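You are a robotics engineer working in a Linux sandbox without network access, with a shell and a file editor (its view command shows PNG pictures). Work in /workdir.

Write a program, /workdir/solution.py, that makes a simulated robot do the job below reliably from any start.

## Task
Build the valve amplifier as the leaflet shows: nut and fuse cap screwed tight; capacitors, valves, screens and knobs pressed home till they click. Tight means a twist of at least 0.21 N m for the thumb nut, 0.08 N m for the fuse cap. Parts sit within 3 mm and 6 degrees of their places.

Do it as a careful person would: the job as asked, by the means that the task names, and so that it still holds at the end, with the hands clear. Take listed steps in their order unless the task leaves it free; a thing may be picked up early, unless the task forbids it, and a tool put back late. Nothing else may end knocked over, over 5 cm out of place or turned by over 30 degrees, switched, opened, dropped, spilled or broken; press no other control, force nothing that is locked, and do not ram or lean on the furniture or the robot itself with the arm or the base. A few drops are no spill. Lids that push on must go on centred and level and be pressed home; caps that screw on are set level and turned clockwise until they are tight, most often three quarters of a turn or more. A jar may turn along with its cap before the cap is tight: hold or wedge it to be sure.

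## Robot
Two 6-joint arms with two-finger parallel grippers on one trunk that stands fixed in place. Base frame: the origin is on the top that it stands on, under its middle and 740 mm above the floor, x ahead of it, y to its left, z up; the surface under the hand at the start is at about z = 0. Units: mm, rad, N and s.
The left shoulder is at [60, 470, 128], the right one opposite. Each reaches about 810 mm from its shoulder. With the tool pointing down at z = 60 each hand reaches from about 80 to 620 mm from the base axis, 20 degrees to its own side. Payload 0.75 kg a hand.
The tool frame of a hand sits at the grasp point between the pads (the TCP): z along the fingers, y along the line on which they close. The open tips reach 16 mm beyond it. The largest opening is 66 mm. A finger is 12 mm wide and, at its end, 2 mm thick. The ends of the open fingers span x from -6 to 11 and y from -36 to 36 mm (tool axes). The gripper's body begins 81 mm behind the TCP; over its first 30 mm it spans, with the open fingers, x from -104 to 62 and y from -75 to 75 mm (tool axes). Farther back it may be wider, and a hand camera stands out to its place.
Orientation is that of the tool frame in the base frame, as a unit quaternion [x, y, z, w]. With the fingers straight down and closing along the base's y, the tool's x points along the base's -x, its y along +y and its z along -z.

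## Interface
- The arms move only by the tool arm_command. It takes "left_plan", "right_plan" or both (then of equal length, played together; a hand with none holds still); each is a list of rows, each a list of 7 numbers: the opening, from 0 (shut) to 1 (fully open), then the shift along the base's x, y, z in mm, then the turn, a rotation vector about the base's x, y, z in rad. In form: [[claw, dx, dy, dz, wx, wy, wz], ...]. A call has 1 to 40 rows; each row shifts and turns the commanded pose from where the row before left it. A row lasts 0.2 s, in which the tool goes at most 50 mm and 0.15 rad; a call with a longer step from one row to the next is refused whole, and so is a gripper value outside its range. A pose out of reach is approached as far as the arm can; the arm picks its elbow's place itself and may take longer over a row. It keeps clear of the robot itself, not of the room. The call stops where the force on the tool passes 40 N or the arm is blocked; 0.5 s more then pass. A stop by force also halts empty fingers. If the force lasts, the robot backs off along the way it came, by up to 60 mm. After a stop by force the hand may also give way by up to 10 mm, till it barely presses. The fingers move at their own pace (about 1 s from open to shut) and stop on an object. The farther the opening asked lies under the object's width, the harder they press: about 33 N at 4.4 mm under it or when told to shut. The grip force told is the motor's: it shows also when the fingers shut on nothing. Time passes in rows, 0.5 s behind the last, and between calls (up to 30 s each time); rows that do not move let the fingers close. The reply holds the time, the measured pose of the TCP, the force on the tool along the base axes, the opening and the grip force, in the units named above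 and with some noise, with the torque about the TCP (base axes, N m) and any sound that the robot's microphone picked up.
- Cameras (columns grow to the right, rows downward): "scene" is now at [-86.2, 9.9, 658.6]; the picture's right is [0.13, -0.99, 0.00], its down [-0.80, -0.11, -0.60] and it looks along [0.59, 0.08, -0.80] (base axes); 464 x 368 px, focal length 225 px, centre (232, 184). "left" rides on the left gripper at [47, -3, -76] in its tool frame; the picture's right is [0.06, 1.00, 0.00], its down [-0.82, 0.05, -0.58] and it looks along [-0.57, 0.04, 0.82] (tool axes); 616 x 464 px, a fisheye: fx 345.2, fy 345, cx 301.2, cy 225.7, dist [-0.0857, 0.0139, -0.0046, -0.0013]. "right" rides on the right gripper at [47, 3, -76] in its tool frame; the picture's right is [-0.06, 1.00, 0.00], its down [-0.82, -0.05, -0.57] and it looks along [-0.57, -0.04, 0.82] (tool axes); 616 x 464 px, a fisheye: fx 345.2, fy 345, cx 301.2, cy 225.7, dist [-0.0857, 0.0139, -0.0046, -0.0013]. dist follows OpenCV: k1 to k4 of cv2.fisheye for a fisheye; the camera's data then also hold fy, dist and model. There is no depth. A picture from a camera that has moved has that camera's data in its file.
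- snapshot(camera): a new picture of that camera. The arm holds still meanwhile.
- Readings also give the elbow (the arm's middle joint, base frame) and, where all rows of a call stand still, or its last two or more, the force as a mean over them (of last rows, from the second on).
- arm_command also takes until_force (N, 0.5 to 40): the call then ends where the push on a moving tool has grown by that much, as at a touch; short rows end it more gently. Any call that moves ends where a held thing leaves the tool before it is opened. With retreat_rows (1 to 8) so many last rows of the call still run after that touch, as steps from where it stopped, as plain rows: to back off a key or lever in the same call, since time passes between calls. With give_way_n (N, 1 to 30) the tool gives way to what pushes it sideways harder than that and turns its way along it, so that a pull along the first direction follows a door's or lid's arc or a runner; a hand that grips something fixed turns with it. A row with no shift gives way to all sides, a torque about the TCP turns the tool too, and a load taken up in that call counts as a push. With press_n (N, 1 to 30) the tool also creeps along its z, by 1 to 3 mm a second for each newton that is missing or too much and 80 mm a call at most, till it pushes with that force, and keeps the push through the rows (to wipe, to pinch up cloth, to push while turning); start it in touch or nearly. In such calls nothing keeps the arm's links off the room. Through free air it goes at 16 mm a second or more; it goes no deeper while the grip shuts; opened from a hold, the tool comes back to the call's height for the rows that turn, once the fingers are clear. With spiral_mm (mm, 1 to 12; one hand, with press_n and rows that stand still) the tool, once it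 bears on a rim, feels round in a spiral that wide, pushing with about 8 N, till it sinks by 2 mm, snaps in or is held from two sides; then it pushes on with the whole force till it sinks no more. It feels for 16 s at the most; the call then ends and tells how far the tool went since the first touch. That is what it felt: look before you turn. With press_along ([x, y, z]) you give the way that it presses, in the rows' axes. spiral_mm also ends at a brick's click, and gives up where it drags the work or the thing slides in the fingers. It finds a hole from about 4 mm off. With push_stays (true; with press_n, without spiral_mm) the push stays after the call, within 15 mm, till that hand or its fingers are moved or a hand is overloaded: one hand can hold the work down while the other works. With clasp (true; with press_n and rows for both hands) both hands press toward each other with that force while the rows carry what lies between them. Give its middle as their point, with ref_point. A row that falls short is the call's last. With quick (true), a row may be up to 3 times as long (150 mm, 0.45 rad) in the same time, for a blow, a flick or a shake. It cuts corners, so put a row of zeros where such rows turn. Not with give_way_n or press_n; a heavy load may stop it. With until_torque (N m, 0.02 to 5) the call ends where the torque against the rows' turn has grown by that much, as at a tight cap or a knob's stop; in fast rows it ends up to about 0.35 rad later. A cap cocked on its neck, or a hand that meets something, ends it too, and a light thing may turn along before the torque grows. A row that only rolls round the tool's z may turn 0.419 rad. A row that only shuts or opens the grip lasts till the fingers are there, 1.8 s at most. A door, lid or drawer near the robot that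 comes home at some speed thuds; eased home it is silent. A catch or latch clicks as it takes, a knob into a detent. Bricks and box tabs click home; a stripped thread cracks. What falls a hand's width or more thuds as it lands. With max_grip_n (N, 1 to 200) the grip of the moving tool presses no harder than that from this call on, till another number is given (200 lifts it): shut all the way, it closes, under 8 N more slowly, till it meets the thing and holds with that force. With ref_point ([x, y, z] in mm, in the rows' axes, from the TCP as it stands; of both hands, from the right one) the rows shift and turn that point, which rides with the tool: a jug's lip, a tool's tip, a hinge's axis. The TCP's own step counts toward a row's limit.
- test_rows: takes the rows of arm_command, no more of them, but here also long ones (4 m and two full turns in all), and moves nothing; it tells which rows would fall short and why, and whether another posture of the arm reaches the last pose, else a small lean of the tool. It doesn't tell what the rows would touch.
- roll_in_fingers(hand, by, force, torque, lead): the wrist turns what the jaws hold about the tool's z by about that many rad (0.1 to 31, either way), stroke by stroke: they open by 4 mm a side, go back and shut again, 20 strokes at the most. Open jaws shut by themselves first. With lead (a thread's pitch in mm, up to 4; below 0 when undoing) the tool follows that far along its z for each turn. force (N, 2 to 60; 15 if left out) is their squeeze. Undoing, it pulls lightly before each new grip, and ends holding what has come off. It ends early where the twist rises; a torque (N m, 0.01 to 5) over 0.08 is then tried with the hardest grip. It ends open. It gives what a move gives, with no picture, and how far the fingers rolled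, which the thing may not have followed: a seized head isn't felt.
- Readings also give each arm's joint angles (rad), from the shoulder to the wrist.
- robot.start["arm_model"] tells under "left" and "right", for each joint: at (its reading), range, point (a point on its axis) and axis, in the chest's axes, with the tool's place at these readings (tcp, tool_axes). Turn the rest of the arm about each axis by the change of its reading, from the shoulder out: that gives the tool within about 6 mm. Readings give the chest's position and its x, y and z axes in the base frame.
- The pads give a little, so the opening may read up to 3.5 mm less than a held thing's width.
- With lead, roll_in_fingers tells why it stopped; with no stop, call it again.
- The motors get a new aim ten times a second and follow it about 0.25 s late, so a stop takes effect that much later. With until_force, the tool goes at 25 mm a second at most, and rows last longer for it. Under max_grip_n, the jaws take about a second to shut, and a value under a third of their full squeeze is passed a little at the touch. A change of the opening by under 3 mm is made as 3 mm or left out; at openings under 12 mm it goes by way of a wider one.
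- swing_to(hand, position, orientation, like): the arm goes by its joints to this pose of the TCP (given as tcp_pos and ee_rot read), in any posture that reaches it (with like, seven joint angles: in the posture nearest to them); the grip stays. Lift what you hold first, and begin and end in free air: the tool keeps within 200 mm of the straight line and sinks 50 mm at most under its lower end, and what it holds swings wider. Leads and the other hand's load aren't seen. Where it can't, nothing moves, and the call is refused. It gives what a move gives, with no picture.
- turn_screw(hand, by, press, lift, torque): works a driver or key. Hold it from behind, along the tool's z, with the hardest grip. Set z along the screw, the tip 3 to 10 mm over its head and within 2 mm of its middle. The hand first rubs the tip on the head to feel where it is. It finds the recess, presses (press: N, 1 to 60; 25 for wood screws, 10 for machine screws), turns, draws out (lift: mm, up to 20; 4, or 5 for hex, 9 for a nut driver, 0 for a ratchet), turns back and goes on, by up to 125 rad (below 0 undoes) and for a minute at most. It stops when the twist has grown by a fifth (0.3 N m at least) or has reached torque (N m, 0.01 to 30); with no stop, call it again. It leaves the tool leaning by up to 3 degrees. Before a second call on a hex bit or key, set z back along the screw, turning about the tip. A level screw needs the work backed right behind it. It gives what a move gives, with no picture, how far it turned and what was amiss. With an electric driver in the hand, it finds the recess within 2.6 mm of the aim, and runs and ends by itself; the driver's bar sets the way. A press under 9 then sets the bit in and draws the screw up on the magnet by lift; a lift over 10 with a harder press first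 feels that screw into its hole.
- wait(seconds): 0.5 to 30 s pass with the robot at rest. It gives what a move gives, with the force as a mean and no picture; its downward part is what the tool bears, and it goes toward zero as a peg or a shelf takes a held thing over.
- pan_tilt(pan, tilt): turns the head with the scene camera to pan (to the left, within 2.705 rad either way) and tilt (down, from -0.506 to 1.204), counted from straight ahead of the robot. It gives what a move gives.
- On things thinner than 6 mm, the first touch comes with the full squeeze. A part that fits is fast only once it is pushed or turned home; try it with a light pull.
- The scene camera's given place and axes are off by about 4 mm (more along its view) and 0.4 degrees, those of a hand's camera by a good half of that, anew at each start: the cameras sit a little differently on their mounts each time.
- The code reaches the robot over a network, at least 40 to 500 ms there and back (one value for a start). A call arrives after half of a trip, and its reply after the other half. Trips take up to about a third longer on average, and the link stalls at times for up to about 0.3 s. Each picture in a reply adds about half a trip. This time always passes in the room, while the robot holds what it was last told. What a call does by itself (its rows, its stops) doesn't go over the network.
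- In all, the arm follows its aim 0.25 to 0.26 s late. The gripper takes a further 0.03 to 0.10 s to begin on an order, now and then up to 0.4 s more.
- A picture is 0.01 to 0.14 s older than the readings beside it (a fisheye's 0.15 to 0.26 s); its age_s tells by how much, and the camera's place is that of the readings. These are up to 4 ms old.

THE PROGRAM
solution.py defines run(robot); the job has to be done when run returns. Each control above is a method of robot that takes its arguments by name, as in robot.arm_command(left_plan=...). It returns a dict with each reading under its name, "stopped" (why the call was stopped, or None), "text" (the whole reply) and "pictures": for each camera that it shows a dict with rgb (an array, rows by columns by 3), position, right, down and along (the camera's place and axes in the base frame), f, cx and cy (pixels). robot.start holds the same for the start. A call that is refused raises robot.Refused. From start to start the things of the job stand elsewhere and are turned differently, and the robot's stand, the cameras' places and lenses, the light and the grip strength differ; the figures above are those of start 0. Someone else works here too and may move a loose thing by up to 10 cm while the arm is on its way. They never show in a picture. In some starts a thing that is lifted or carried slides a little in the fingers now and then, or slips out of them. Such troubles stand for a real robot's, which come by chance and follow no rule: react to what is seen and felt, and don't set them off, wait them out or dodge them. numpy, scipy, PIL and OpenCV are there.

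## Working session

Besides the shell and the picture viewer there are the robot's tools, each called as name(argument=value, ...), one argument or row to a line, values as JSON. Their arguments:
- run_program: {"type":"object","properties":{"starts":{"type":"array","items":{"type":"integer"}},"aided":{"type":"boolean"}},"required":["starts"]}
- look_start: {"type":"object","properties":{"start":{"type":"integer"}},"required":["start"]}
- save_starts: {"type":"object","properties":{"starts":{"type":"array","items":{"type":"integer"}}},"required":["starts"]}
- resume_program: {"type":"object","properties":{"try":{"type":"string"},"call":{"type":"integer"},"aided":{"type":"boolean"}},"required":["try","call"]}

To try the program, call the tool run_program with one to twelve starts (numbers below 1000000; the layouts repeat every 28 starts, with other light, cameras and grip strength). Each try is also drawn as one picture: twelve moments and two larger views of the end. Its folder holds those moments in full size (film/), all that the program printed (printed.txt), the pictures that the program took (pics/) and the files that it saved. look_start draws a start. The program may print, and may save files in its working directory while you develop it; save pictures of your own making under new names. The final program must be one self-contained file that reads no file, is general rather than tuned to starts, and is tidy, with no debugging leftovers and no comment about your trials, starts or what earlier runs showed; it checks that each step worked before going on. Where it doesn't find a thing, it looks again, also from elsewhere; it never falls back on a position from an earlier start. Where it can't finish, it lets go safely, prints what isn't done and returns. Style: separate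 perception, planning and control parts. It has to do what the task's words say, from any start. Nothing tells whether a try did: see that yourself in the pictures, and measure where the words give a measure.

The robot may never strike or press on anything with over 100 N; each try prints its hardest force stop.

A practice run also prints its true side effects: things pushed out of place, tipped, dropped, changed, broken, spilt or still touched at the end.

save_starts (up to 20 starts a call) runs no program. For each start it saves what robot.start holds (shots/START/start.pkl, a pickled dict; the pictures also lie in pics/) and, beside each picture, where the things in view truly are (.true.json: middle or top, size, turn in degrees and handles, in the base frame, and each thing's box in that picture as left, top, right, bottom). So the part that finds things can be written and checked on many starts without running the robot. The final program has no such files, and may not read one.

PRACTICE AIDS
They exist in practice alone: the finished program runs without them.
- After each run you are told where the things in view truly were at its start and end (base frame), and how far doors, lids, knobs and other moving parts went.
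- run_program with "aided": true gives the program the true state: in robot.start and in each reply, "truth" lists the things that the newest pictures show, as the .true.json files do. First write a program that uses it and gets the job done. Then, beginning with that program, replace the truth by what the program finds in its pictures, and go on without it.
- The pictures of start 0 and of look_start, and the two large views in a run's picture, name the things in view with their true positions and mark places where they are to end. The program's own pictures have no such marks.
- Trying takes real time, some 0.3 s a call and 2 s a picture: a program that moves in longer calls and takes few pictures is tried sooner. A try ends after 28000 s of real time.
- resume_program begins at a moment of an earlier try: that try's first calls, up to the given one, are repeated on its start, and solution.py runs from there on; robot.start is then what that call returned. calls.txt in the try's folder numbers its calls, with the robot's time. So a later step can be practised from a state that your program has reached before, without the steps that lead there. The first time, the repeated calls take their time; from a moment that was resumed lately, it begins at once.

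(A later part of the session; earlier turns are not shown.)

run_program(
  starts=[392,396,397,398,403,414,419,434],
  aided=true,
)

```text
start 392: the program ran to its end; ended at 1025 s after 474 calls; force stops 0; side effects: none; picture: runs/038_start392/film.png
truly, at the start (base frame, mm): amplifier chassis middle [348.0, 50.0, 46.0], turned -90.0 degrees; ring transformer middle [305.0, 281.0, 15.0], turned -163.0 degrees; clamp disc middle [333.0, 503.0, 6.0], turned -27.0 degrees; fuse middle [368.0, -166.0, 20.0], turned -111.0 degrees; thumb nut middle [416.0, -222.0, 7.0], turned 70.0 degrees; blue capacitor middle [147.0, 90.0, 15.0], turned -35.0 degrees; blue capacitor middle [451.0, -152.0, 15.0], turned 165.0 degrees; red rectifier valve middle [221.0, -144.0, 13.0], turned 112.0 degrees; large black valve middle [598.0, 455.0, 16.0], turned 178.0 degrees; large black valve middle [409.0, 277.0, 16.0], turned 124.0 degrees; small green valve middle [514.0, 365.0, 10.0], turned -3.0 degrees; valve screen middle [107.0, -8.0, 15.0], turned 62.0 degrees; small green valve middle [358.0, -254.0, 10.0], turned -146.0 degrees; valve screen middle [171.0, 355.0, 15.0], turned -126.0 degrees; small green valve middle [223.0, 435.0, 10.0], turned 142.0 degrees; valve screen middle [537.0, -203.0, 15.0], turned 108.0 degrees
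truly, at the end (base frame, mm): amplifier chassis middle [348.0, 50.0, 46.0], turned -90.0 degrees; ring transformer middle [408.0, 158.0, 55.0], turned 117.0 degrees; clamp disc middle [409.0, 158.0, 76.0], turned -100.0 degrees; fuse middle [368.0, -166.0, 20.0], turned -111.0 degrees; thumb nut middle [416.0, -222.0, 7.0], turned 70.0 degrees; blue capacitor middle [147.0, 90.0, 15.0], turned -35.0 degrees; blue capacitor middle [451.0, -152.0, 15.0], turned 165.0 degrees; red rectifier valve middle [221.0, -144.0, 13.0], turned 112.0 degrees; large black valve middle [598.0, 455.0, 16.0], turned 178.0 degrees; large black valve middle [342.0, -29.0, 80.0], turned 54.0 degrees; valve screen middle [377.0, 1.0, 55.0], turned -12.0 degrees; small green valve middle [358.0, -254.0, 10.0], turned -146.0 degrees; valve screen middle [342.0, 130.0, 66.0], turned -8.0 degrees; small green valve middle [223.0, 435.0, 10.0], turned 142.0 degrees; valve screen middle [537.0, -203.0, 15.0], turned 108.0 degrees; red knob middle [282.0, 120.0, 50.0], turned -154.0 degrees
GIVEN UP screen V2 the valve screen does not click home
The amplifier is built.

start 396: the program ran to its end; ended at 1415 s after 546 calls; force stops 0; side effects: none; picture: runs/038_start396/film.png
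truly, at the start (base frame, mm): amplifier chassis middle [348.0, 50.0, 46.0], turned -90.0 degrees; ring transformer middle [532.0, 376.0, 15.0], turned 87.0 degrees; clamp disc middle [276.0, 341.0, 6.0], turned 85.0 degrees; fuse middle [412.0, -153.0, 20.0], turned -110.0 degrees; thumb nut middle [375.0, -226.0, 7.0], turned 24.0 degrees; blue capacitor middle [275.0, -166.0, 15.0], turned 114.0 degrees; blue capacitor middle [185.0, -92.0, 15.0], turned -104.0 degrees; red rectifier valve middle [591.0, -320.0, 13.0], turned 36.0 degrees; large black valve middle [405.0, 366.0, 16.0], turned -19.0 degrees; large black valve middle [467.0, 267.0, 16.0], turned -26.0 degrees; small green valve middle [193.0, 486.0, 10.0], turned -65.0 degrees; valve screen middle [121.0, -74.0, 15.0], turned -72.0 degrees; small green valve middle [480.0, -87.0, 10.0], turned 161.0 degrees; valve screen middle [169.0, 199.0, 15.0], turned -55.0 degrees; small green valve middle [226.0, 264.0, 10.0], turned 175.0 degrees; valve screen middle [490.0, -215.0, 15.0], turned -167.0 degrees
truly, at the end (base frame, mm): amplifier chassis middle [348.0, 50.0, 46.0], turned -90.0 degrees; ring transformer middle [408.0, 158.0, 55.0], turned 19.0 degrees; clamp disc middle [408.0, 159.0, 76.0], turned 108.0 degrees; fuse middle [412.0, -153.0, 20.0], turned -110.0 degrees; thumb nut middle [408.0, 158.0, 88.0], turned -107.0 degrees; blue capacitor middle [275.0, -166.0, 15.0], turned 114.0 degrees; blue capacitor middle [185.0, -92.0, 15.0], turned -104.0 degrees; red rectifier valve middle [342.0, 184.0, 71.0], turned 106.0 degrees; large black valve middle [405.0, 366.0, 16.0], turned -19.0 degrees; large black valve middle [467.0, 267.0, 16.0], turned -26.0 degrees; small green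 valve middle [193.0, 486.0, 10.0], turned -65.0 degrees; valve screen middle [121.0, -74.0, 15.0], turned -72.0 degrees; small green valve middle [480.0, -87.0, 10.0], turned 161.0 degrees; valve screen middle [169.0, 199.0, 15.0], turned -55.0 degrees; small green valve middle [226.0, 264.0, 10.0], turned 175.0 degrees; valve screen middle [490.0, -215.0, 15.0], turned -167.0 degrees
GIVEN UP thumb nut the thumb nut does not get tight
The amplifier is built.

start 397: the program ran to its end; ended at 1476 s after 646 calls; force stops 0; side effects: none; picture: runs/038_start397/film.png
truly, at the start (base frame, mm): amplifier chassis middle [379.0, 64.0, 46.0], turned -86.0 degrees; ring transformer middle [550.0, 351.0, 15.0], turned 9.0 degrees; clamp disc middle [345.0, 311.0, 6.0], turned 82.0 degrees; fuse middle [307.0, -145.0, 20.0], turned -94.0 degrees; thumb nut middle [226.0, -127.0, 7.0], turned -131.0 degrees; blue capacitor middle [255.0, -204.0, 15.0], turned 101.0 degrees; blue capacitor middle [377.0, -252.0, 15.0], turned 41.0 degrees; red rectifier valve middle [406.0, -169.0, 13.0], turned 88.0 degrees; large black valve middle [163.0, 222.0, 16.0], turned 6.0 degrees; large black valve middle [251.0, 444.0, 16.0], turned 71.0 degrees; small green valve middle [343.0, 402.0, 10.0], turned -152.0 degrees; valve screen middle [277.0, -287.0, 15.0], turned 134.0 degrees; small green valve middle [545.0, -341.0, 10.0], turned -22.0 degrees; valve screen middle [495.0, 445.0, 15.0], turned 11.0 degrees; small green valve middle [237.0, 347.0, 10.0], turned 106.0 degrees; valve screen middle [449.0, -291.0, 15.0], turned 93.0 degrees
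truly, at the end (base frame, mm): amplifier chassis middle [379.0, 64.0, 46.0], turned -86.0 degrees; ring transformer middle [431.0, 175.0, 55.0], turned -39.0 degrees; clamp disc middle [431.0, 176.0, 76.0], turned 105.0 degrees; fuse middle [449.0, -50.0, 56.0], turned 32.0 degrees; thumb nut middle [226.0, -127.0, 7.0], turned -131.0 degrees; blue capacitor middle [255.0, -204.0, 15.0], turned 101.0 degrees; blue capacitor middle [377.0, -252.0, 15.0], turned 41.0 degrees; red rectifier valve middle [406.0, -169.0, 13.0], turned 88.0 degrees; large black valve middle [163.0, 222.0, 16.0], turned 6.0 degrees; large black valve middle [251.0, 444.0, 16.0], turned 71.0 degrees; small green valve middle [343.0, 402.0, 10.0], turned -152.0 degrees; valve screen middle [277.0, -287.0, 15.0], turned 134.0 degrees; small green valve middle [545.0, -341.0, 10.0], turned -22.0 degrees; valve screen middle [368.0, 143.0, 66.0], turned 145.0 degrees; valve screen middle [443.0, -292.0, 15.0], turned -177.0 degrees; red knob middle [308.0, 129.0, 50.0], turned 37.0 degrees
GIVEN UP screen V2 the valve screen does not click home
The amplifier is built.

start 398: the program ran to its end; ended at 1101 s after 499 calls; force stops 2, the hardest at 40 N; side effects: none; picture: runs/038_start398/film.png
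truly, at the start (base frame, mm): amplifier chassis middle [346.0, 72.0, 46.0], turned -89.0 degrees; ring transformer middle [364.0, 307.0, 15.0], turned 43.0 degrees; clamp disc middle [343.0, 501.0, 6.0], turned -102.0 degrees; fuse middle [318.0, -154.0, 20.0], turned -93.0 degrees; thumb nut middle [136.0, -356.0, 7.0], turned -5.0 degrees; blue capacitor middle [484.0, -271.0, 15.0], turned -176.0 degrees; blue capacitor middle [192.0, -29.0, 15.0], turned -89.0 degrees; red rectifier valve middle [483.0, -209.0, 13.0], turned -15.0 degrees; large black valve middle [523.0, 330.0, 16.0], turned 154.0 degrees; large black valve middle [388.0, 405.0, 16.0], turned -129.0 degrees; small green valve middle [244.0, 488.0, 10.0], turned -125.0 degrees; valve screen middle [413.0, -140.0, 15.0], turned -72.0 degrees; small green valve middle [252.0, -166.0, 10.0], turned -52.0 degrees; valve screen middle [568.0, 438.0, 15.0], turned 6.0 degrees; small green valve middle [146.0, 255.0, 10.0], turned -58.0 degrees; valve screen middle [60.0, -104.0, 15.0], turned -139.0 degrees
truly, at the end (base frame, mm): amplifier chassis middle [346.0, 72.0, 46.0], turned -89.0 degrees; ring transformer middle [405.0, 181.0, 55.0], turned -76.0 degrees; clamp disc middle [406.0, 180.0, 76.0], turned -60.0 degrees; fuse middle [318.0, -154.0, 20.0], turned -93.0 degrees; thumb nut middle [136.0, -356.0, 7.0], turned -5.0 degrees; blue capacitor middle [484.0, -271.0, 15.0], turned -176.0 degrees; blue capacitor middle [408.0, 93.0, 63.0], turned -100.0 degrees; red rectifier valve middle [483.0, -209.0, 13.0], turned -15.0 degrees; large black valve middle [341.0, -7.0, 82.0], turned 114.0 degrees; large black valve middle [388.0, 405.0, 16.0], turned -129.0 degrees; small green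 valve middle [244.0, 488.0, 10.0], turned -125.0 degrees; valve screen middle [413.0, -140.0, 15.0], turned -72.0 degrees; small green valve middle [252.0, -166.0, 10.0], turned -52.0 degrees; valve screen middle [568.0, 438.0, 15.0], turned 6.0 degrees; small green valve middle [146.0, 255.0, 10.0], turned -58.0 degrees; valve screen middle [60.0, -104.0, 15.0], turned -139.0 degrees
GIVEN UP V5 the black valve does not click home
The amplifier is built.

start 403: the program ran to its end; ended at 889 s after 407 calls; force stops 0; side effects: none; picture: runs/038_start403/film.png
truly, at the start (base frame, mm): amplifier chassis middle [348.0, 50.0, 46.0], turned -90.0 degrees; ring transformer middle [340.0, 392.0, 15.0], turned -168.0 degrees; clamp disc middle [320.0, 262.0, 6.0], turned 81.0 degrees; fuse middle [385.0, -164.0, 20.0], turned -110.0 degrees; thumb nut middle [213.0, -71.0, 7.0], turned -103.0 degrees; blue capacitor middle [562.0, -236.0, 15.0], turned -149.0 degrees; blue capacitor middle [273.0, -158.0, 15.0], turned 166.0 degrees; red rectifier valve middle [284.0, -277.0, 13.0], turned 142.0 degrees; large black valve middle [577.0, 339.0, 16.0], turned -52.0 degrees; large black valve middle [388.0, 501.0, 16.0], turned -150.0 degrees; small green valve middle [89.0, 91.0, 10.0], turned -11.0 degrees; valve screen middle [479.0, 35.0, 15.0], turned 97.0 degrees; small green valve middle [211.0, -247.0, 10.0], turned -62.0 degrees; valve screen middle [157.0, 335.0, 15.0], turned 76.0 degrees; small green valve middle [495.0, 331.0, 10.0], turned 122.0 degrees; valve screen middle [103.0, -117.0, 15.0], turned -133.0 degrees
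truly, at the end (base frame, mm): amplifier chassis middle [348.0, 50.0, 46.0], turned -90.0 degrees; ring transformer middle [408.0, 158.0, 55.0], turned -179.0 degrees; clamp disc middle [407.0, 158.0, 75.0], turned 42.0 degrees; fuse middle [385.0, -164.0, 20.0], turned -110.0 degrees; thumb nut middle [408.0, 158.0, 88.0], turned -106.0 degrees; blue capacitor middle [562.0, -236.0, 15.0], turned -149.0 degrees; blue capacitor middle [273.0, -158.0, 15.0], turned 166.0 degrees; red rectifier valve middle [342.0, 184.0, 71.0], turned -30.0 degrees; large black valve middle [577.0, 339.0, 16.0], turned -52.0 degrees; large black valve middle [388.0, 501.0, 16.0], turned -150.0 degrees; small green valve middle [89.0, 91.0, 10.0], turned -11.0 degrees; valve screen middle [479.0, 35.0, 15.0], turned 97.0 degrees; small green valve middle [211.0, -247.0, 10.0], turned -62.0 degrees; valve screen middle [157.0, 335.0, 15.0], turned 76.0 degrees; small green valve middle [495.0, 331.0, 10.0], turned 122.0 degrees; valve screen middle [103.0, -117.0, 15.0], turned -133.0 degrees
The amplifier is built.

start 414: the program ran to its end; ended at 980 s after 421 calls; force stops 1, the hardest at 40 N; side effects: none; picture: runs/038_start414/film.png
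truly, at the start (base frame, mm): amplifier chassis middle [298.0, 0.0, 46.0], turned -90.0 degrees; ring transformer middle [162.0, 304.0, 15.0], turned -106.0 degrees; clamp disc middle [299.0, 319.0, 6.0], turned 115.0 degrees; fuse middle [252.0, -206.0, 20.0], turned -102.0 degrees; thumb nut middle [431.0, -316.0, 7.0], turned -86.0 degrees; blue capacitor middle [224.0, -264.0, 15.0], turned -87.0 degrees; blue capacitor middle [135.0, 29.0, 15.0], turned -45.0 degrees; red rectifier valve middle [339.0, -208.0, 13.0], turned -146.0 degrees; large black valve middle [475.0, 426.0, 16.0], turned -52.0 degrees; large black valve middle [344.0, 231.0, 16.0], turned -95.0 degrees; small green valve middle [456.0, 257.0, 10.0], turned -90.0 degrees; valve screen middle [502.0, -289.0, 15.0], turned 166.0 degrees; small green valve middle [410.0, -194.0, 10.0], turned -70.0 degrees; valve screen middle [61.0, 135.0, 15.0], turned 42.0 degrees; small green valve middle [587.0, 241.0, 10.0], turned 81.0 degrees; valve screen middle [324.0, -286.0, 15.0], turned 72.0 degrees
truly, at the end (base frame, mm): amplifier chassis middle [296.0, 5.0, 46.0], turned -88.0 degrees; ring transformer middle [353.0, 115.0, 55.0], turned 178.0 degrees; clamp disc middle [353.0, 115.0, 76.0], turned 76.0 degrees; fuse middle [252.0, -206.0, 20.0], turned -102.0 degrees; thumb nut middle [353.0, 115.0, 88.0], turned -89.0 degrees; blue capacitor middle [224.0, -264.0, 15.0], turned -87.0 degrees; blue capacitor middle [357.0, 27.0, 63.0], turned -133.0 degrees; red rectifier valve middle [339.0, -208.0, 13.0], turned -146.0 degrees; large black valve middle [475.0, 426.0, 16.0], turned -52.0 degrees; large black valve middle [344.0, 231.0, 16.0], turned -95.0 degrees; small green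 valve middle [456.0, 257.0, 10.0], turned -90.0 degrees; valve screen middle [502.0, -289.0, 15.0], turned 166.0 degrees; small green valve middle [410.0, -194.0, 10.0], turned -70.0 degrees; valve screen middle [61.0, 135.0, 15.0], turned 42.0 degrees; small green valve middle [587.0, 241.0, 10.0], turned 81.0 degrees; valve screen middle [324.0, -286.0, 15.0], turned 72.0 degrees
GIVEN UP thumb nut the part has slipped out of the fingers
The amplifier is built.

start 419: the program ran to its end; ended at 959 s after 434 calls; force stops 0; side effects: none; picture: runs/038_start419/film.png
truly, at the start (base frame, mm): amplifier chassis middle [303.0, 144.0, 46.0], turned 176.0 degrees; ring transformer middle [310.0, 311.0, 15.0], turned -151.0 degrees; clamp disc middle [454.0, 393.0, 6.0], turned 180.0 degrees; fuse middle [269.0, -38.0, 20.0], turned -71.0 degrees; thumb nut middle [331.0, 2.0, 7.0], turned -9.0 degrees; blue capacitor middle [389.0, -84.0, 15.0], turned -173.0 degrees; blue capacitor middle [414.0, -223.0, 15.0], turned -88.0 degrees; red rectifier valve middle [157.0, -59.0, 13.0], turned -57.0 degrees; large black valve middle [95.0, 327.0, 16.0], turned -75.0 degrees; large black valve middle [370.0, 541.0, 16.0], turned -89.0 degrees; small green valve middle [275.0, 415.0, 10.0], turned -33.0 degrees; valve screen middle [437.0, -148.0, 15.0], turned -161.0 degrees; small green valve middle [393.0, -291.0, 10.0], turned 106.0 degrees; valve screen middle [206.0, 516.0, 15.0], turned 178.0 degrees; small green valve middle [297.0, 566.0, 10.0], turned -100.0 degrees; valve screen middle [571.0, -128.0, 15.0], turned -142.0 degrees
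truly, at the end (base frame, mm): amplifier chassis middle [303.0, 144.0, 46.0], turned 176.0 degrees; ring transformer middle [407.0, 77.0, 55.0], turned -13.0 degrees; clamp disc middle [345.0, 196.0, 46.0], turned 180.0 degrees; fuse middle [269.0, -38.0, 20.0], turned -71.0 degrees; thumb nut middle [331.0, 2.0, 7.0], turned -9.0 degrees; blue capacitor middle [319.0, 81.0, 63.0], turned 40.0 degrees; blue capacitor middle [414.0, -223.0, 15.0], turned -88.0 degrees; red rectifier valve middle [157.0, -59.0, 13.0], turned -57.0 degrees; large black valve middle [95.0, 327.0, 16.0], turned -75.0 degrees; large black valve middle [370.0, 541.0, 16.0], turned -89.0 degrees; small green valve middle [275.0, 415.0, 10.0], turned -33.0 degrees; valve screen middle [437.0, -148.0, 15.0], turned -161.0 degrees; small green valve middle [393.0, -291.0, 10.0], turned 106.0 degrees; valve screen middle [206.0, 516.0, 15.0], turned 178.0 degrees; small green valve middle [297.0, 566.0, 10.0], turned -100.0 degrees; valve screen middle [571.0, -128.0, 15.0], turned -142.0 degrees
GIVEN UP clamp disc the clamp disc is not where it was
GIVEN UP GAIN the red knob does not click home
The amplifier is built.

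start 434: the program ran to its end; ended at 1350 s after 562 calls; force stops 0; side effects: none; picture: runs/038_start434/film.png
truly, at the start (base frame, mm): amplifier chassis middle [348.0, 50.0, 46.0], turned -90.0 degrees; ring transformer middle [363.0, 343.0, 15.0], turned -96.0 degrees; clamp disc middle [169.0, 210.0, 6.0], turned 141.0 degrees; fuse middle [391.0, -196.0, 20.0], turned -90.0 degrees; thumb nut middle [335.0, -237.0, 7.0], turned 111.0 degrees; blue capacitor middle [259.0, -216.0, 15.0], turned 16.0 degrees; blue capacitor middle [580.0, -233.0, 15.0], turned -8.0 degrees; red rectifier valve middle [206.0, -119.0, 13.0], turned -105.0 degrees; large black valve middle [255.0, 467.0, 16.0], turned 169.0 degrees; large black valve middle [357.0, 512.0, 16.0], turned 33.0 degrees; small green valve middle [324.0, 267.0, 10.0], turned 135.0 degrees; valve screen middle [164.0, 56.0, 15.0], turned 141.0 degrees; small green valve middle [317.0, -311.0, 10.0], turned -69.0 degrees; valve screen middle [447.0, 434.0, 15.0], turned 177.0 degrees; small green valve middle [397.0, 256.0, 10.0], turned -17.0 degrees; valve screen middle [389.0, -289.0, 15.0], turned -81.0 degrees
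truly, at the end (base frame, mm): amplifier chassis middle [348.0, 50.0, 46.0], turned -90.0 degrees; ring transformer middle [408.0, 158.0, 55.0], turned -50.0 degrees; clamp disc middle [408.0, 158.0, 76.0], turned 157.0 degrees; fuse middle [410.0, -68.0, 56.0], turned -60.0 degrees; thumb nut middle [457.0, -12.0, 14.0], turned -103.0 degrees; blue capacitor middle [259.0, -216.0, 15.0], turned 16.0 degrees; blue capacitor middle [580.0, -233.0, 15.0], turned -8.0 degrees; red rectifier valve middle [342.0, 184.0, 71.0], turned -19.0 degrees; large black valve middle [255.0, 467.0, 16.0], turned 169.0 degrees; large black valve middle [357.0, 512.0, 16.0], turned 33.0 degrees; small green valve middle [324.0, 267.0, 10.0], turned 135.0 degrees; valve screen middle [164.0, 56.0, 15.0], turned 141.0 degrees; small green valve middle [317.0, -311.0, 10.0], turned -69.0 degrees; valve screen middle [447.0, 434.0, 15.0], turned 177.0 degrees; small green valve middle [397.0, 256.0, 10.0], turned -17.0 degrees; valve screen middle [389.0, -289.0, 15.0], turned -81.0 degrees
GIVEN UP thumb nut no thumb nut is to be seen where a hand gets at it
The amplifier is built.
```

```bash
cd /workdir/dev; ls /workdir/runs | tail -12; cat show.sh; cat dbg_fall.py; wc -l src/*
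```

```text
037_start403
037_start414
037_start418
037_start421
038_start392
038_start396
038_start397
038_start398
038_start403
038_start414
038_start419
038_start434
show () 
{ 
    awk -v a=$2 -v b=$3 '{n=substr($1,2)+0; if(n>=a&&n<=b) print}' /workdir/runs/${B:-025}_start$1/notes.txt | grep -v -E "\] gap |changed by as much|torque grew" | sed -E 's/ +/ /g; s/\[ /[/g; s/ \]/]/g' | cut -c1-170
}
# ---- practice only: a few steps, with parts let fall on the deck
RND=random.SystemRandom()
NAMES=['transformer','clamp disc']+RND.sample(['thumb nut','fuse','C1','V2','V1','V5','GAIN','TONE'],3)
if 'V2' in NAMES: NAMES.append('screen V2')
STEPS=tuple(s for s in STEPS if s.name in NAMES);FALL={n for n in NAMES if RND.random()<.75}
_fill=Builder.fill_one;_take=Carry.take
def fill_one(self,seats):
    try: return _fill(self,seats)
    except Trouble as t:
        note('GIVEN UP',seats[0].name,t);return seats[0]
def take(self):
    _take(self)
    if self.seat.name not in FALL: return
    FALL.remove(self.seat.name);hand,room,move,C=self.hand,self.room,self.move,self.room.calibration;size=math.hypot(self.kind.radius,self.kind.height/2)
    for k in range(200):
        turn=move.take.tool[:3,:3]
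        if k>30: turn=rotation(UP*RND.uniform(-2,2))@turn
        spot=carry(C.chassis,[RND.uniform(-130,130),RND.uniform(-70,55),RND.uniform(58,75)+size+k/8]);T=pose(turn)
        T=shifted(T,spot-Part.at(self.kind,T@self.held).middle)
        if hand.arm.ease(T)>0 and room.least_clearance(T[None],hand_balls(66,hand.load),room.cylinders())[0]>8: break
    hand.come_over(T,20);note('EXERCISE drop',self.kind.name,carry(inverse(C.chassis),spot));hand.open_to(min(move.grip.width+9,66));hand.shut();raise Trouble('exercise: slipped')
Builder.fill_one=fill_one;Carry.take=take
    10 src/00_head.py
    24 src/05_kit.py
   200 src/06_parts.py
   149 src/10_geometry.py
   198 src/20_pictures.py
   230 src/22_chassis.py
    34 src/24_table.py
   298 src/26_parts.py
    99 src/27_edges.py
    81 src/28_deck.py
   249 src/30_room.py
   225 src/32_moves.py
   268 src/40_hand.py
   179 src/50_scout.py
   390 src/60_handling.py
    95 src/70_build.py
  2729 total
```

```bash
cd /workdir/dev; cat src/70_build.py
```

```text
# =====================================================================================================
# The job
# =====================================================================================================

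class Builder:
    """Works through the leaflet's steps, in their order."""

    MOST_CARRIES, MOST_TROUBLES, SPARE_FITTINGS = 14, 6, 3

    def __init__(self, robot):
        self.rig = Rig(robot)
        self.scout = Scout(self.rig)

    def choose(self, seat, near, shunned):
        """A part for a seat, with its next carry: one that is loose on the chassis, or else the nearest in reach."""
        room = self.rig.room
        if not room.loose(seat.kind):
            self.scout.search(seat.kind, near, Scout.EVERYWHERE)
        loose = sorted(room.loose(seat.kind), key=lambda part: np.linalg.norm(part.middle - near))
        for part in [part for part in loose if part.seat or part.astray] or loose:
            move = MovePlanner(room, part, seat, shunned).plan()
            if move:
                return part, move
        room.parts = [part for part in room.parts if part.seat or part not in loose]
        raise Trouble(f"no {seat.kind.name} is to be seen where a hand gets at it")

    def confirm(self, part, move, seat, shunned):
        """The part as seen from close by with the hand that is to take it, and the carry planned anew for that."""
        for _ in range(3):
            side, part = move.side, self.scout.inspect(part, move)
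            move = MovePlanner(self.rig.room, part, seat, shunned, side).plan()
            if move is None:
                raise Trouble(f"no hand gets at the {seat.kind.name}")
            if move.side == side:
                break
        return part, move

    def do(self, seat):
        """Brings a part to a seat and tells whether it got fast there; after a trouble it tries another grip."""
        near, shunned, troubles = seat.frame(self.rig.calibration.chassis, 0)[:3, 3], [], []
        for _ in range(self.MOST_CARRIES):
            move = job = None
            try:
                part, move = self.choose(seat, near, shunned)
                near = part.middle
                if not part.seat:
                    part, move = self.confirm(part, move, seat, shunned)
                note('plan', move.side, move.grip.slant, float(move.cost), move.take.opening - move.grip.width, part.middle, part.axis, '->', move.stop and (move.stop.middle, move.stop.state))
                job = (Carry if move.stop else Fitting)(self.scout, part, move, seat)
                job.take()
                job.deliver()
                if not move.stop:
                    return seat in self.rig.room.filled
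                near = move.stop.middle
            except Trouble as trouble:
                note('TROUBLE', trouble)
                note('picture', job and job.hand.look() and 'trouble')
                troubles.append(trouble)
                if move and (job or part in self.rig.room.parts):
                    shunned.append((move.side, move.grip.slant))
                if job:
                    job.back_out()
                if len(troubles) == self.MOST_TROUBLES or (job and job.in_seat):
                    raise
        raise Trouble(f"the {seat.kind.name} does not get to its place")

    def fill_one(self, seats):
        """Fills one of these like seats and tells which: a part that does not click in one is moved on to the next."""
        for seat in islice(cycle(seats), len(seats) + self.SPARE_FITTINGS):
            note('=====', seat.name)
            if self.do(seat):
                return seat
        raise Trouble(f"the {seats[0].kind.name} does not click home")

    def build(self):
        undone = list(STEPS)
        try:
            self.scout.survey()
            note('stock', len(self.rig.room.parts))
            while undone:
                undone.remove(self.fill_one([seat for seat in undone if seat.kind is undone[0].kind]))
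            print("The amplifier is built.")
        except Trouble as trouble:
            note('GIVEN UP', trouble)
            print(f"Stopped, since {trouble}. Not done: {', '.join(seat.name for seat in undone)}.")
        for hand in self.rig.hands.values():
            with suppress(Trouble):
                if self.rig.room:
                    hand.park()


def run(robot):
    Builder(robot).build()
```

```bash
cd /workdir/dev; cat src/60_handling.py
```

```text
# =====================================================================================================
# Control: handling one part
# =====================================================================================================

class Carry:
    """One hand's work on a part that is meant for a seat: it takes the part and leaves it at a stop on the table."""

    def __init__(self, scout, source, move, seat):
        self.scout, self.room, self.rig = scout, scout.room, scout.rig
        self.source, self.move, self.seat, self.kind = source, move, seat, seat.kind
        self.hand = self.rig.use(move.side)
        self.grasp = self.held = None
        self.in_seat = self.rig.latched = False

    @property
    def part(self):
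        return Part.at(self.kind, self.hand.tool @ self.held)

    @property
    def gripped(self):
        return -4.5 < self.hand.gap - self.move.grip.width < 2.5

    def check_grip(self):
        note('gap', self.hand.gap, 'of', self.move.grip.width)
        if not self.gripped:
            raise Trouble(f"the {self.kind.name} is not in the fingers")

    def reach_down(self):
        """Lowers the open fingers on either side of the part."""
        hand, stance = self.hand, self.move.take.tool
        above = shifted(stance, UP * (self.source.top + 9 - lowest_tip(stance)))
        hand.claw = self.move.take.opening / MAX_GAP
        hand.come_over(above, 20)
        for _ in range(2):
            hand.settle(above, 1.8, 4)
            met = hand.correct(shifted(stance, UP * 6), until_force=20) or hand.correct(stance, 30)
            miss = step_between(hand.tool, stance)
            note('at', bool(met), miss[:3], hand.force)
            if not met and (np.hypot(*miss[:2]) > 1.8 or miss[2] < -1.5):
                met = hand.correct(stance, 30)
                note('at', bool(met), step_between(hand.tool, stance)[:3], hand.force)
            if not met and step_between(hand.tool, stance)[2] > -8:
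                return
            hand.go(above)
        raise Trouble(f"the fingers do not get down beside the {self.kind.name}")

    def take(self):
        hand = self.hand
        self.reach_down()
        hand.shut()
        if self.gripped or self.source.seat:
            self.room.parts.remove(self.source)
        self.check_grip()
        held = inverse(hand.tool) @ payload(self.source).frame
        squaring = turn_between(held[:3, 2], unit(held[:3, 2] * [1, 0, 1]))
        self.grasp = self.held = nudged(held, np.r_[0, -held[1, 3], 0, squaring])
        note('taken', held[:3, 3], held[:3, 2] * 57.3, held=self.held, kind=self.kind.name)
        hand.load = self.move.grip.load
        if self.source.kind is FUSE_STAND:
            self.room.parts.append(Part(EMPTY_STAND, self.source.foot, UP))
            hand.rise(22, 20.0)
        elif self.source.seat:
            hand.rise(self.source.seat.clear - self.source.seat.home + 8, 25.0)
        elif self.source.astray:
            hand.rise(18, 25.0)
        hand.rise(45)
        self.check_grip()

    def let_go(self, opening):
        height = 45 if self.held is None else self.part.top + 28 - lowest_tip(self.hand.tool)
        self.hand.load, self.held = NO_BALLS, None
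        self.hand.open_to(opening)
        self.hand.rise(height)

    def set_down(self, stop, stance):
        hand = self.hand
        goal = aligned(stance.tool, self.held, payload(stop).foot, stop.axis)
        hand.come_over(shifted(goal, UP * 25), 20)
        self.check_grip()
        hand.settle(shifted(goal, UP * 14), 1 if self.kind is FUSE else 4, 4)
        for _ in range(3):
            hand.touch_down(hand.tool[2, 3] - goal[2, 3] + 22)
            note('touch', 'z off', hand.tool[2, 3] - goal[2, 3], hand.force)
            if hand.tool[2, 3] - goal[2, 3] < 4.5:
                break
        self.check_grip()
        left = Part(stop.kind, np.r_[self.part.foot[:2], stop.foot[2]], stop.axis, way_round=1.0)
        self.room.parts.append(left.at_rest())
        self.let_go(stance.opening)

    def deliver(self):
        self.set_down(self.move.stop, self.move.leave)

    def back_out(self):
        """After a trouble: puts back what is still in the fingers, gets the hand clear and looks for what was lost."""
        if self.held is not None and self.gripped and not self.in_seat:
            with suppress(Trouble):
                self.hand.rise(30)
                if self.source.seat or self.source.astray or self.source.kind is FUSE_STAND:
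                    self.set_down(*MovePlanner(self.room, self.source, self.seat, []).refuge(self.move))
                else:
                    self.set_down(self.source, self.move.take)
                return
        lost, place = self.held is not None and not self.in_seat, self.hand.tool[:3, 3]
        self.let_go(self.move.leave.opening if self.in_seat else self.move.take.opening)
        if lost:
            self.scout.search(self.kind, place, Scout.NEAR)


class Fitting(Carry):
    """A carry that ends with the part made fast in its seat."""

    PECK_ROUNDS = [[np.zeros(2)] * 2 + [radius * heading(math.radians(first + 120 * k))[:2] for k in range(3)]
                   for radius, first in ((1.0, 30), (1.0, 90), (1.8, 0))]
    TIP_MIDDLE, DEEPER = np.array([3.5, 0.0, TIP]), np.array([0.4, 0.0, -3.0])

    def __init__(self, scout, source, move, seat):
        super().__init__(scout, source, move, seat)
        self.chassis, self.aside = self.room.calibration.chassis, np.zeros(2)

    @property
    def offset(self):
        """How far the part's foot is beside its seat, in the chassis's axes, and its height."""
        return carry(inverse(self.seat.frame(self.chassis, 0)), self.part.foot)

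    @property
    def depth(self):
        """How far the part's foot is below the entry of its seat."""
        return self.seat.entry - self.offset[2]

    @property
    def centred(self):
        """Whether the fingers hold the part by its full width and have not strayed from its seat."""
        return -3 < self.hand.gap - self.move.grip.width < 1 and np.hypot(*self.offset[:2]) < 4.5

    def goal(self, height, aside=(0, 0)):
        """The tool pose that puts the part's foot at this height over its seat."""
        frame = self.seat.frame(self.chassis, height)
        return aligned(self.move.leave.tool, self.held, carry(frame, [*(self.aside + aside), 0]), frame[:3, 2])

    def look(self):
        """Sees how the part sits in the fingers and where the chassis is; tells whether that was made out."""
        picture = self.hand.look()
        self.held = fit_held(picture, self.hand.tool, self.kind, self.held if self.kind is FUSE else self.grasp)
        chassis = self.scout.chassis_seen(picture, self.part, 16)
        if chassis is not None:
            self.chassis = chassis
        return chassis is not None

    def hover(self):
        """Brings the part over its seat and looks; tells whether the chassis was made out."""
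        hand, clear = self.hand, self.seat.clear
        height = max((h for h in (34, 28) if hand.arm.ease(self.goal(clear + h)) > -0.1), default=22)
        hand.come_over(self.goal(clear + height), 10)
        hand.correct(self.goal(clear + 16), rest=3)
        self.check_grip()
        return self.look()

    def peck(self, aside, depth):
        """Lowers the part lightly onto its seat, at most to this depth; tells whether it bears on something."""
        hand, entry = self.hand, self.seat.entry
        hand.settle(self.goal(entry + 4.5, aside), 0.7, 2)
        hand.correct(self.goal(entry - 4.5, aside), 12)
        note('first', self.offset - UP * entry, hand.force)
        bears = hand.make_up(self.goal(entry - depth), 12)
        note('peck', self.offset - UP * entry, 57.3 * (self.part.axis @ self.chassis[:3, :3])[:2], hand.force, hand.gap, bears)
        self.check_grip()
        return bears

    def has_sunk(self, bears):
        """Whether the part has gone into its seat; where the arm's feel leaves a doubt, a picture decides."""
        if self.depth > self.seat.sunk / 2 and (bears or self.depth < 5.5):
            self.look()
            note('seen', self.offset - UP * self.seat.entry)
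        return self.depth > self.seat.sunk and np.hypot(*self.offset[:2]) < 4

    def back_off(self, on_rim):
        """Lifts the part and looks again. Where it stood on the rim, that tells how deep it sits in the fingers."""
        if on_rim:
            note('RIM', self.depth)
            self.grasp = self.held = self.held @ pose(None, UP * np.clip(self.depth, -12, 9))
        self.hand.go(self.goal(self.seat.entry + 8), rest=3)
        self.look()

    def feel_rim(self):
        """Stands the part on the rim beside its seat, on the side that leaves the fingers more room."""
        asides = np.outer([6, -6], self.hand.tool[:3, 1] @ self.chassis[:3, :2])
        tools = np.array([self.goal(self.seat.entry, aside) for aside in asides])
        free = self.room.least_clearance(tools, hand_balls(self.hand.gap), self.room.cylinders())
        bears = self.peck(asides[free.argmax()], 10.5)
        self.back_off(bears and np.hypot(*self.offset[:2]) > 4)

    def enter(self, pecks):
        """Tries to get the part into its seat by light pecks; tells whether it went in.

        A picture tells little of how deep a valve's glass sits in the fingers, so a valve first feels for the rim.
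        """
        hand, seat = self.hand, self.seat
        if seat.clear > seat.entry:
            hand.settle(self.goal(seat.clear + 6), 1.2, 3)
            hand.correct(self.goal(seat.entry + 9), 40, until_force=20)
            note('over', self.offset - UP * seat.entry, hand.force)
            if self.depth < -18:
                return False
        if self.kind.upright:
            self.feel_rim()
        for aside in pecks:
            bears = self.peck(aside, 7.5)
            if self.has_sunk(bears):
                return True
            self.back_off(bears and self.depth < -1.5)
        return False

    def slides_down(self):
        """Lowers the part that has gone into its seat as far as it slides; tells whether that is all the way."""
        hand, seat = self.hand, self.seat
        for push in (0, 6):
            hand.go(self.goal(seat.home - 2), 25, push=push)
            hand.make_up(self.goal(seat.home + 1), 25)
            note('down', self.offset - UP * seat.home, hand.force, hand.gap)
            if np.hypot(*self.offset[:2]) > 5:
                break
            if self.offset[2] < seat.home + 4.5:
                return True
        return False

    def insert(self):
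        for pecks in self.PECK_ROUNDS:
            self.aside = np.zeros(2)
            if not self.hover():
                self.scout.find_chassis_again(self.hand, self.kind, self.held)
                self.chassis = self.room.calibration.chassis
                self.hover()
            if self.enter(pecks):
                self.aside = self.offset[:2]
                if self.seat.way == SCREW or self.slides_down():
                    return
            self.hand.go(self.goal(self.seat.clear + 8), 30, 0)
            self.hand.rise(17)
        raise Trouble(f"the {self.kind.name} does not go into its place")

    def check_fuse(self):
        self.hand.send(self.hand.still(2))
        if holder_is_empty(self.hand.look(), self.seat.frame(self.chassis, HOLDER_TOP)):
            self.in_seat = False
            raise Trouble("the fuse is not in its holder")

    def deliver(self):
        """Puts the part in its seat and makes it fast; one that does not click is booked as standing loose there."""
        self.insert()
        self.in_seat = True
        if self.seat.way == SCREW:
            self.screw_tight()
        elif self.seat.way == SLIDE:
            self.let_go(self.move.leave.opening)
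            if self.kind is FUSE:
                self.check_fuse()
        elif not self.press_home():
            frame = self.seat.frame(self.chassis, self.seat.home)
            self.room.parts.append(Part(self.kind, frame[:3, 3], frame[:3, 2], seat=self.seat))
            return
        self.hand.send(self.hand.still(2))  # note
        note('picture', self.hand.look() and 'after')
        self.room.filled.append(self.seat)

    def push(self, place, forces):
        """Pushes down at a tool pose, ever harder, till the part snaps in or the fingers slide; then eases off."""
        hand, heights = self.hand, []

        def level():
            return shifted(place, UP * (hand.tool[2, 3] - place[2, 3]))

        for force in forces:
            slid = heights and heights[-1] < max(min(heights[0], place[2, 3] + 1) - 2.5, place[2, 3] - 8)
            if self.rig.latched or hand.force[2] > 29 or slid:
                break
            hand.go(level(), 25, 3, force)
            heights.append(hand.tool[2, 3])
            note('push', force, step_between(place, hand.tool)[:3], hand.force, hand.gap)
        hand.go(level())

    def press_on_top(self, stance):
        """Presses on the part's top with the tips of the fingers."""
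        hand, seat = self.hand, self.seat
        top = carry(seat.frame(self.chassis, seat.home + self.kind.height), [*self.aside, 0])
        on_top = pose(stance[:3, :3], top - stance[:3, :3] @ self.TIP_MIDDLE)
        hand.open_to(max(self.kind.radius, 12))
        hand.settle(shifted(on_top, 10 * UP), 1, 3)
        hand.correct(shifted(on_top, -2 * UP), 15)
        note('down', step_between(on_top, hand.tool)[:3], hand.force, hand.gap)
        self.push(on_top, (14, 20, 26, 32))

    def press_home(self):
        """Presses as hard as the fingers hold the part, then if need be on its top; tells whether it clicked."""
        home = self.goal(self.seat.home)
        with suppress(Trouble):
            self.push(home, (8, 14, 20, 26))
        self.let_go(self.move.leave.opening)
        if not self.rig.latched:
            note('ON TOP')
            with suppress(Trouble):
                self.press_on_top(home)
            self.hand.rise(30)
        return self.rig.latched

    def resists(self, end):
        """Whether the part stands up to its torque, tried in slow turns."""
        reached = 0.0
        for torque in self.seat.trials:
            before = self.hand.posture[5]  # note
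            if self.hand.roll_to(end) < 0.05 or not self.hand.twist(0.22, 0.02, torque):
                note('slow', torque, 'passed')
                break
            note('slow', torque, 'by %.3f' % abs(self.hand.posture[5] - before), self.hand.force, self.offset, self.hand.gap)
            reached = torque
        return reached > self.seat.torque

    def stroke(self, end):
        """Bears on the part and turns it till the last joint is near this angle; tells whether it got tight before."""
        hand = self.hand
        hand.go(shifted(hand.tool, -UP), push=5)
        for _ in range(4):
            met = self.centred and hand.roll_to(end) > 0.3 and hand.twist(hand.roll_to(end) - 0.25, 0.13, 0.1)
            note('rolled', bool(met), hand.force, self.offset, hand.gap)
            if not (met and self.centred):
                break
            if self.resists(end):
                return self.centred
        return False

    def seen_on_thread(self, height):
        """The frame of the part that sits at about this height on its thread, as the hand's camera sees it."""
        picture, frame = self.hand.look(), self.seat.frame(self.chassis, height)
        chassis = self.scout.chassis_seen(picture, Part.at(self.kind, frame), 16)
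        if chassis is not None:
            self.chassis, frame = chassis, self.seat.frame(chassis, height)
        seen = fit_edges(picture, self.kind, frame, np.diag([1.2, 1.2, 0.5, 0, 0, 0])[:3], frame[:3, 3])
        note('centre', seen[:3, 3] - frame[:3, 3], 'from hand', seen[:3, 3] - self.part.foot)
        return seen

    def regrip(self, start, height):
        """Opens, rolls the wrist back and grips the part anew, a little deeper; tells whether it is in the fingers.

        Fingers that have strayed from the part's middle are lifted clear of it before they roll.
        """
        hand, grip = self.hand, self.move.grip
        lift = 0 if self.centred else self.kind.height + 12
        note('lift', lift)
        hand.relax()
        hand.open_to(grip.width + 12)
        if lift:
            hand.rise(lift, 40.0)
        hand.send(hand.roll_rows(hand.roll_to(start)) + hand.still(3))
        frame = self.seen_on_thread(height)
        stance = aligned(hand.tool, shifted(inverse(grip.tool), self.DEEPER), frame[:3, 3], frame[:3, 2])
        with suppress(Trouble):
            if lift:
                hand.settle(shifted(stance, UP * lift), 1.8, 4)
                hand.correct(stance, 30, until_force=20)
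            hand.settle(stance, 1.2, 2.5)
            hand.settle(stance, 2, 3.5)
            hand.shut()
        self.held = inverse(hand.tool) @ frame
        note('regrip', hand.gap, self.held[:3, 3])
        return self.gripped

    def screw_tight(self):
        hand, seat = self.hand, self.seat
        start, end = free_roll(self.room, hand.arm, hand.tool)
        needed, turned = 2 * math.pi * (seat.entry - LEAD_IN - seat.home) / PITCH, 0.0
        note('roll range', float(start), float(end))
        for _ in range(30):
            before, tight = hand.posture[5], False
            with suppress(Trouble):
                tight = self.stroke(end)
            turned += abs(hand.posture[5] - before)
            note('turned', float(turned), bool(tight))
            if tight and (turned > 0.7 * needed or self.offset[2] < seat.home + 1.2):
                note('TIGHT', float(turned))
                hand.relax()
                return self.let_go(self.move.leave.opening)
            if turned > 2 * needed:
                break
            height = seat.home + max(needed - turned, 0) * PITCH / (2 * math.pi)
            if not any(self.regrip(start, height) for _ in range(3)):
                self.in_seat = False
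                raise Trouble(f"the {self.kind.name} has come off its thread")
        raise Trouble(f"the {self.kind.name} does not get tight")
```

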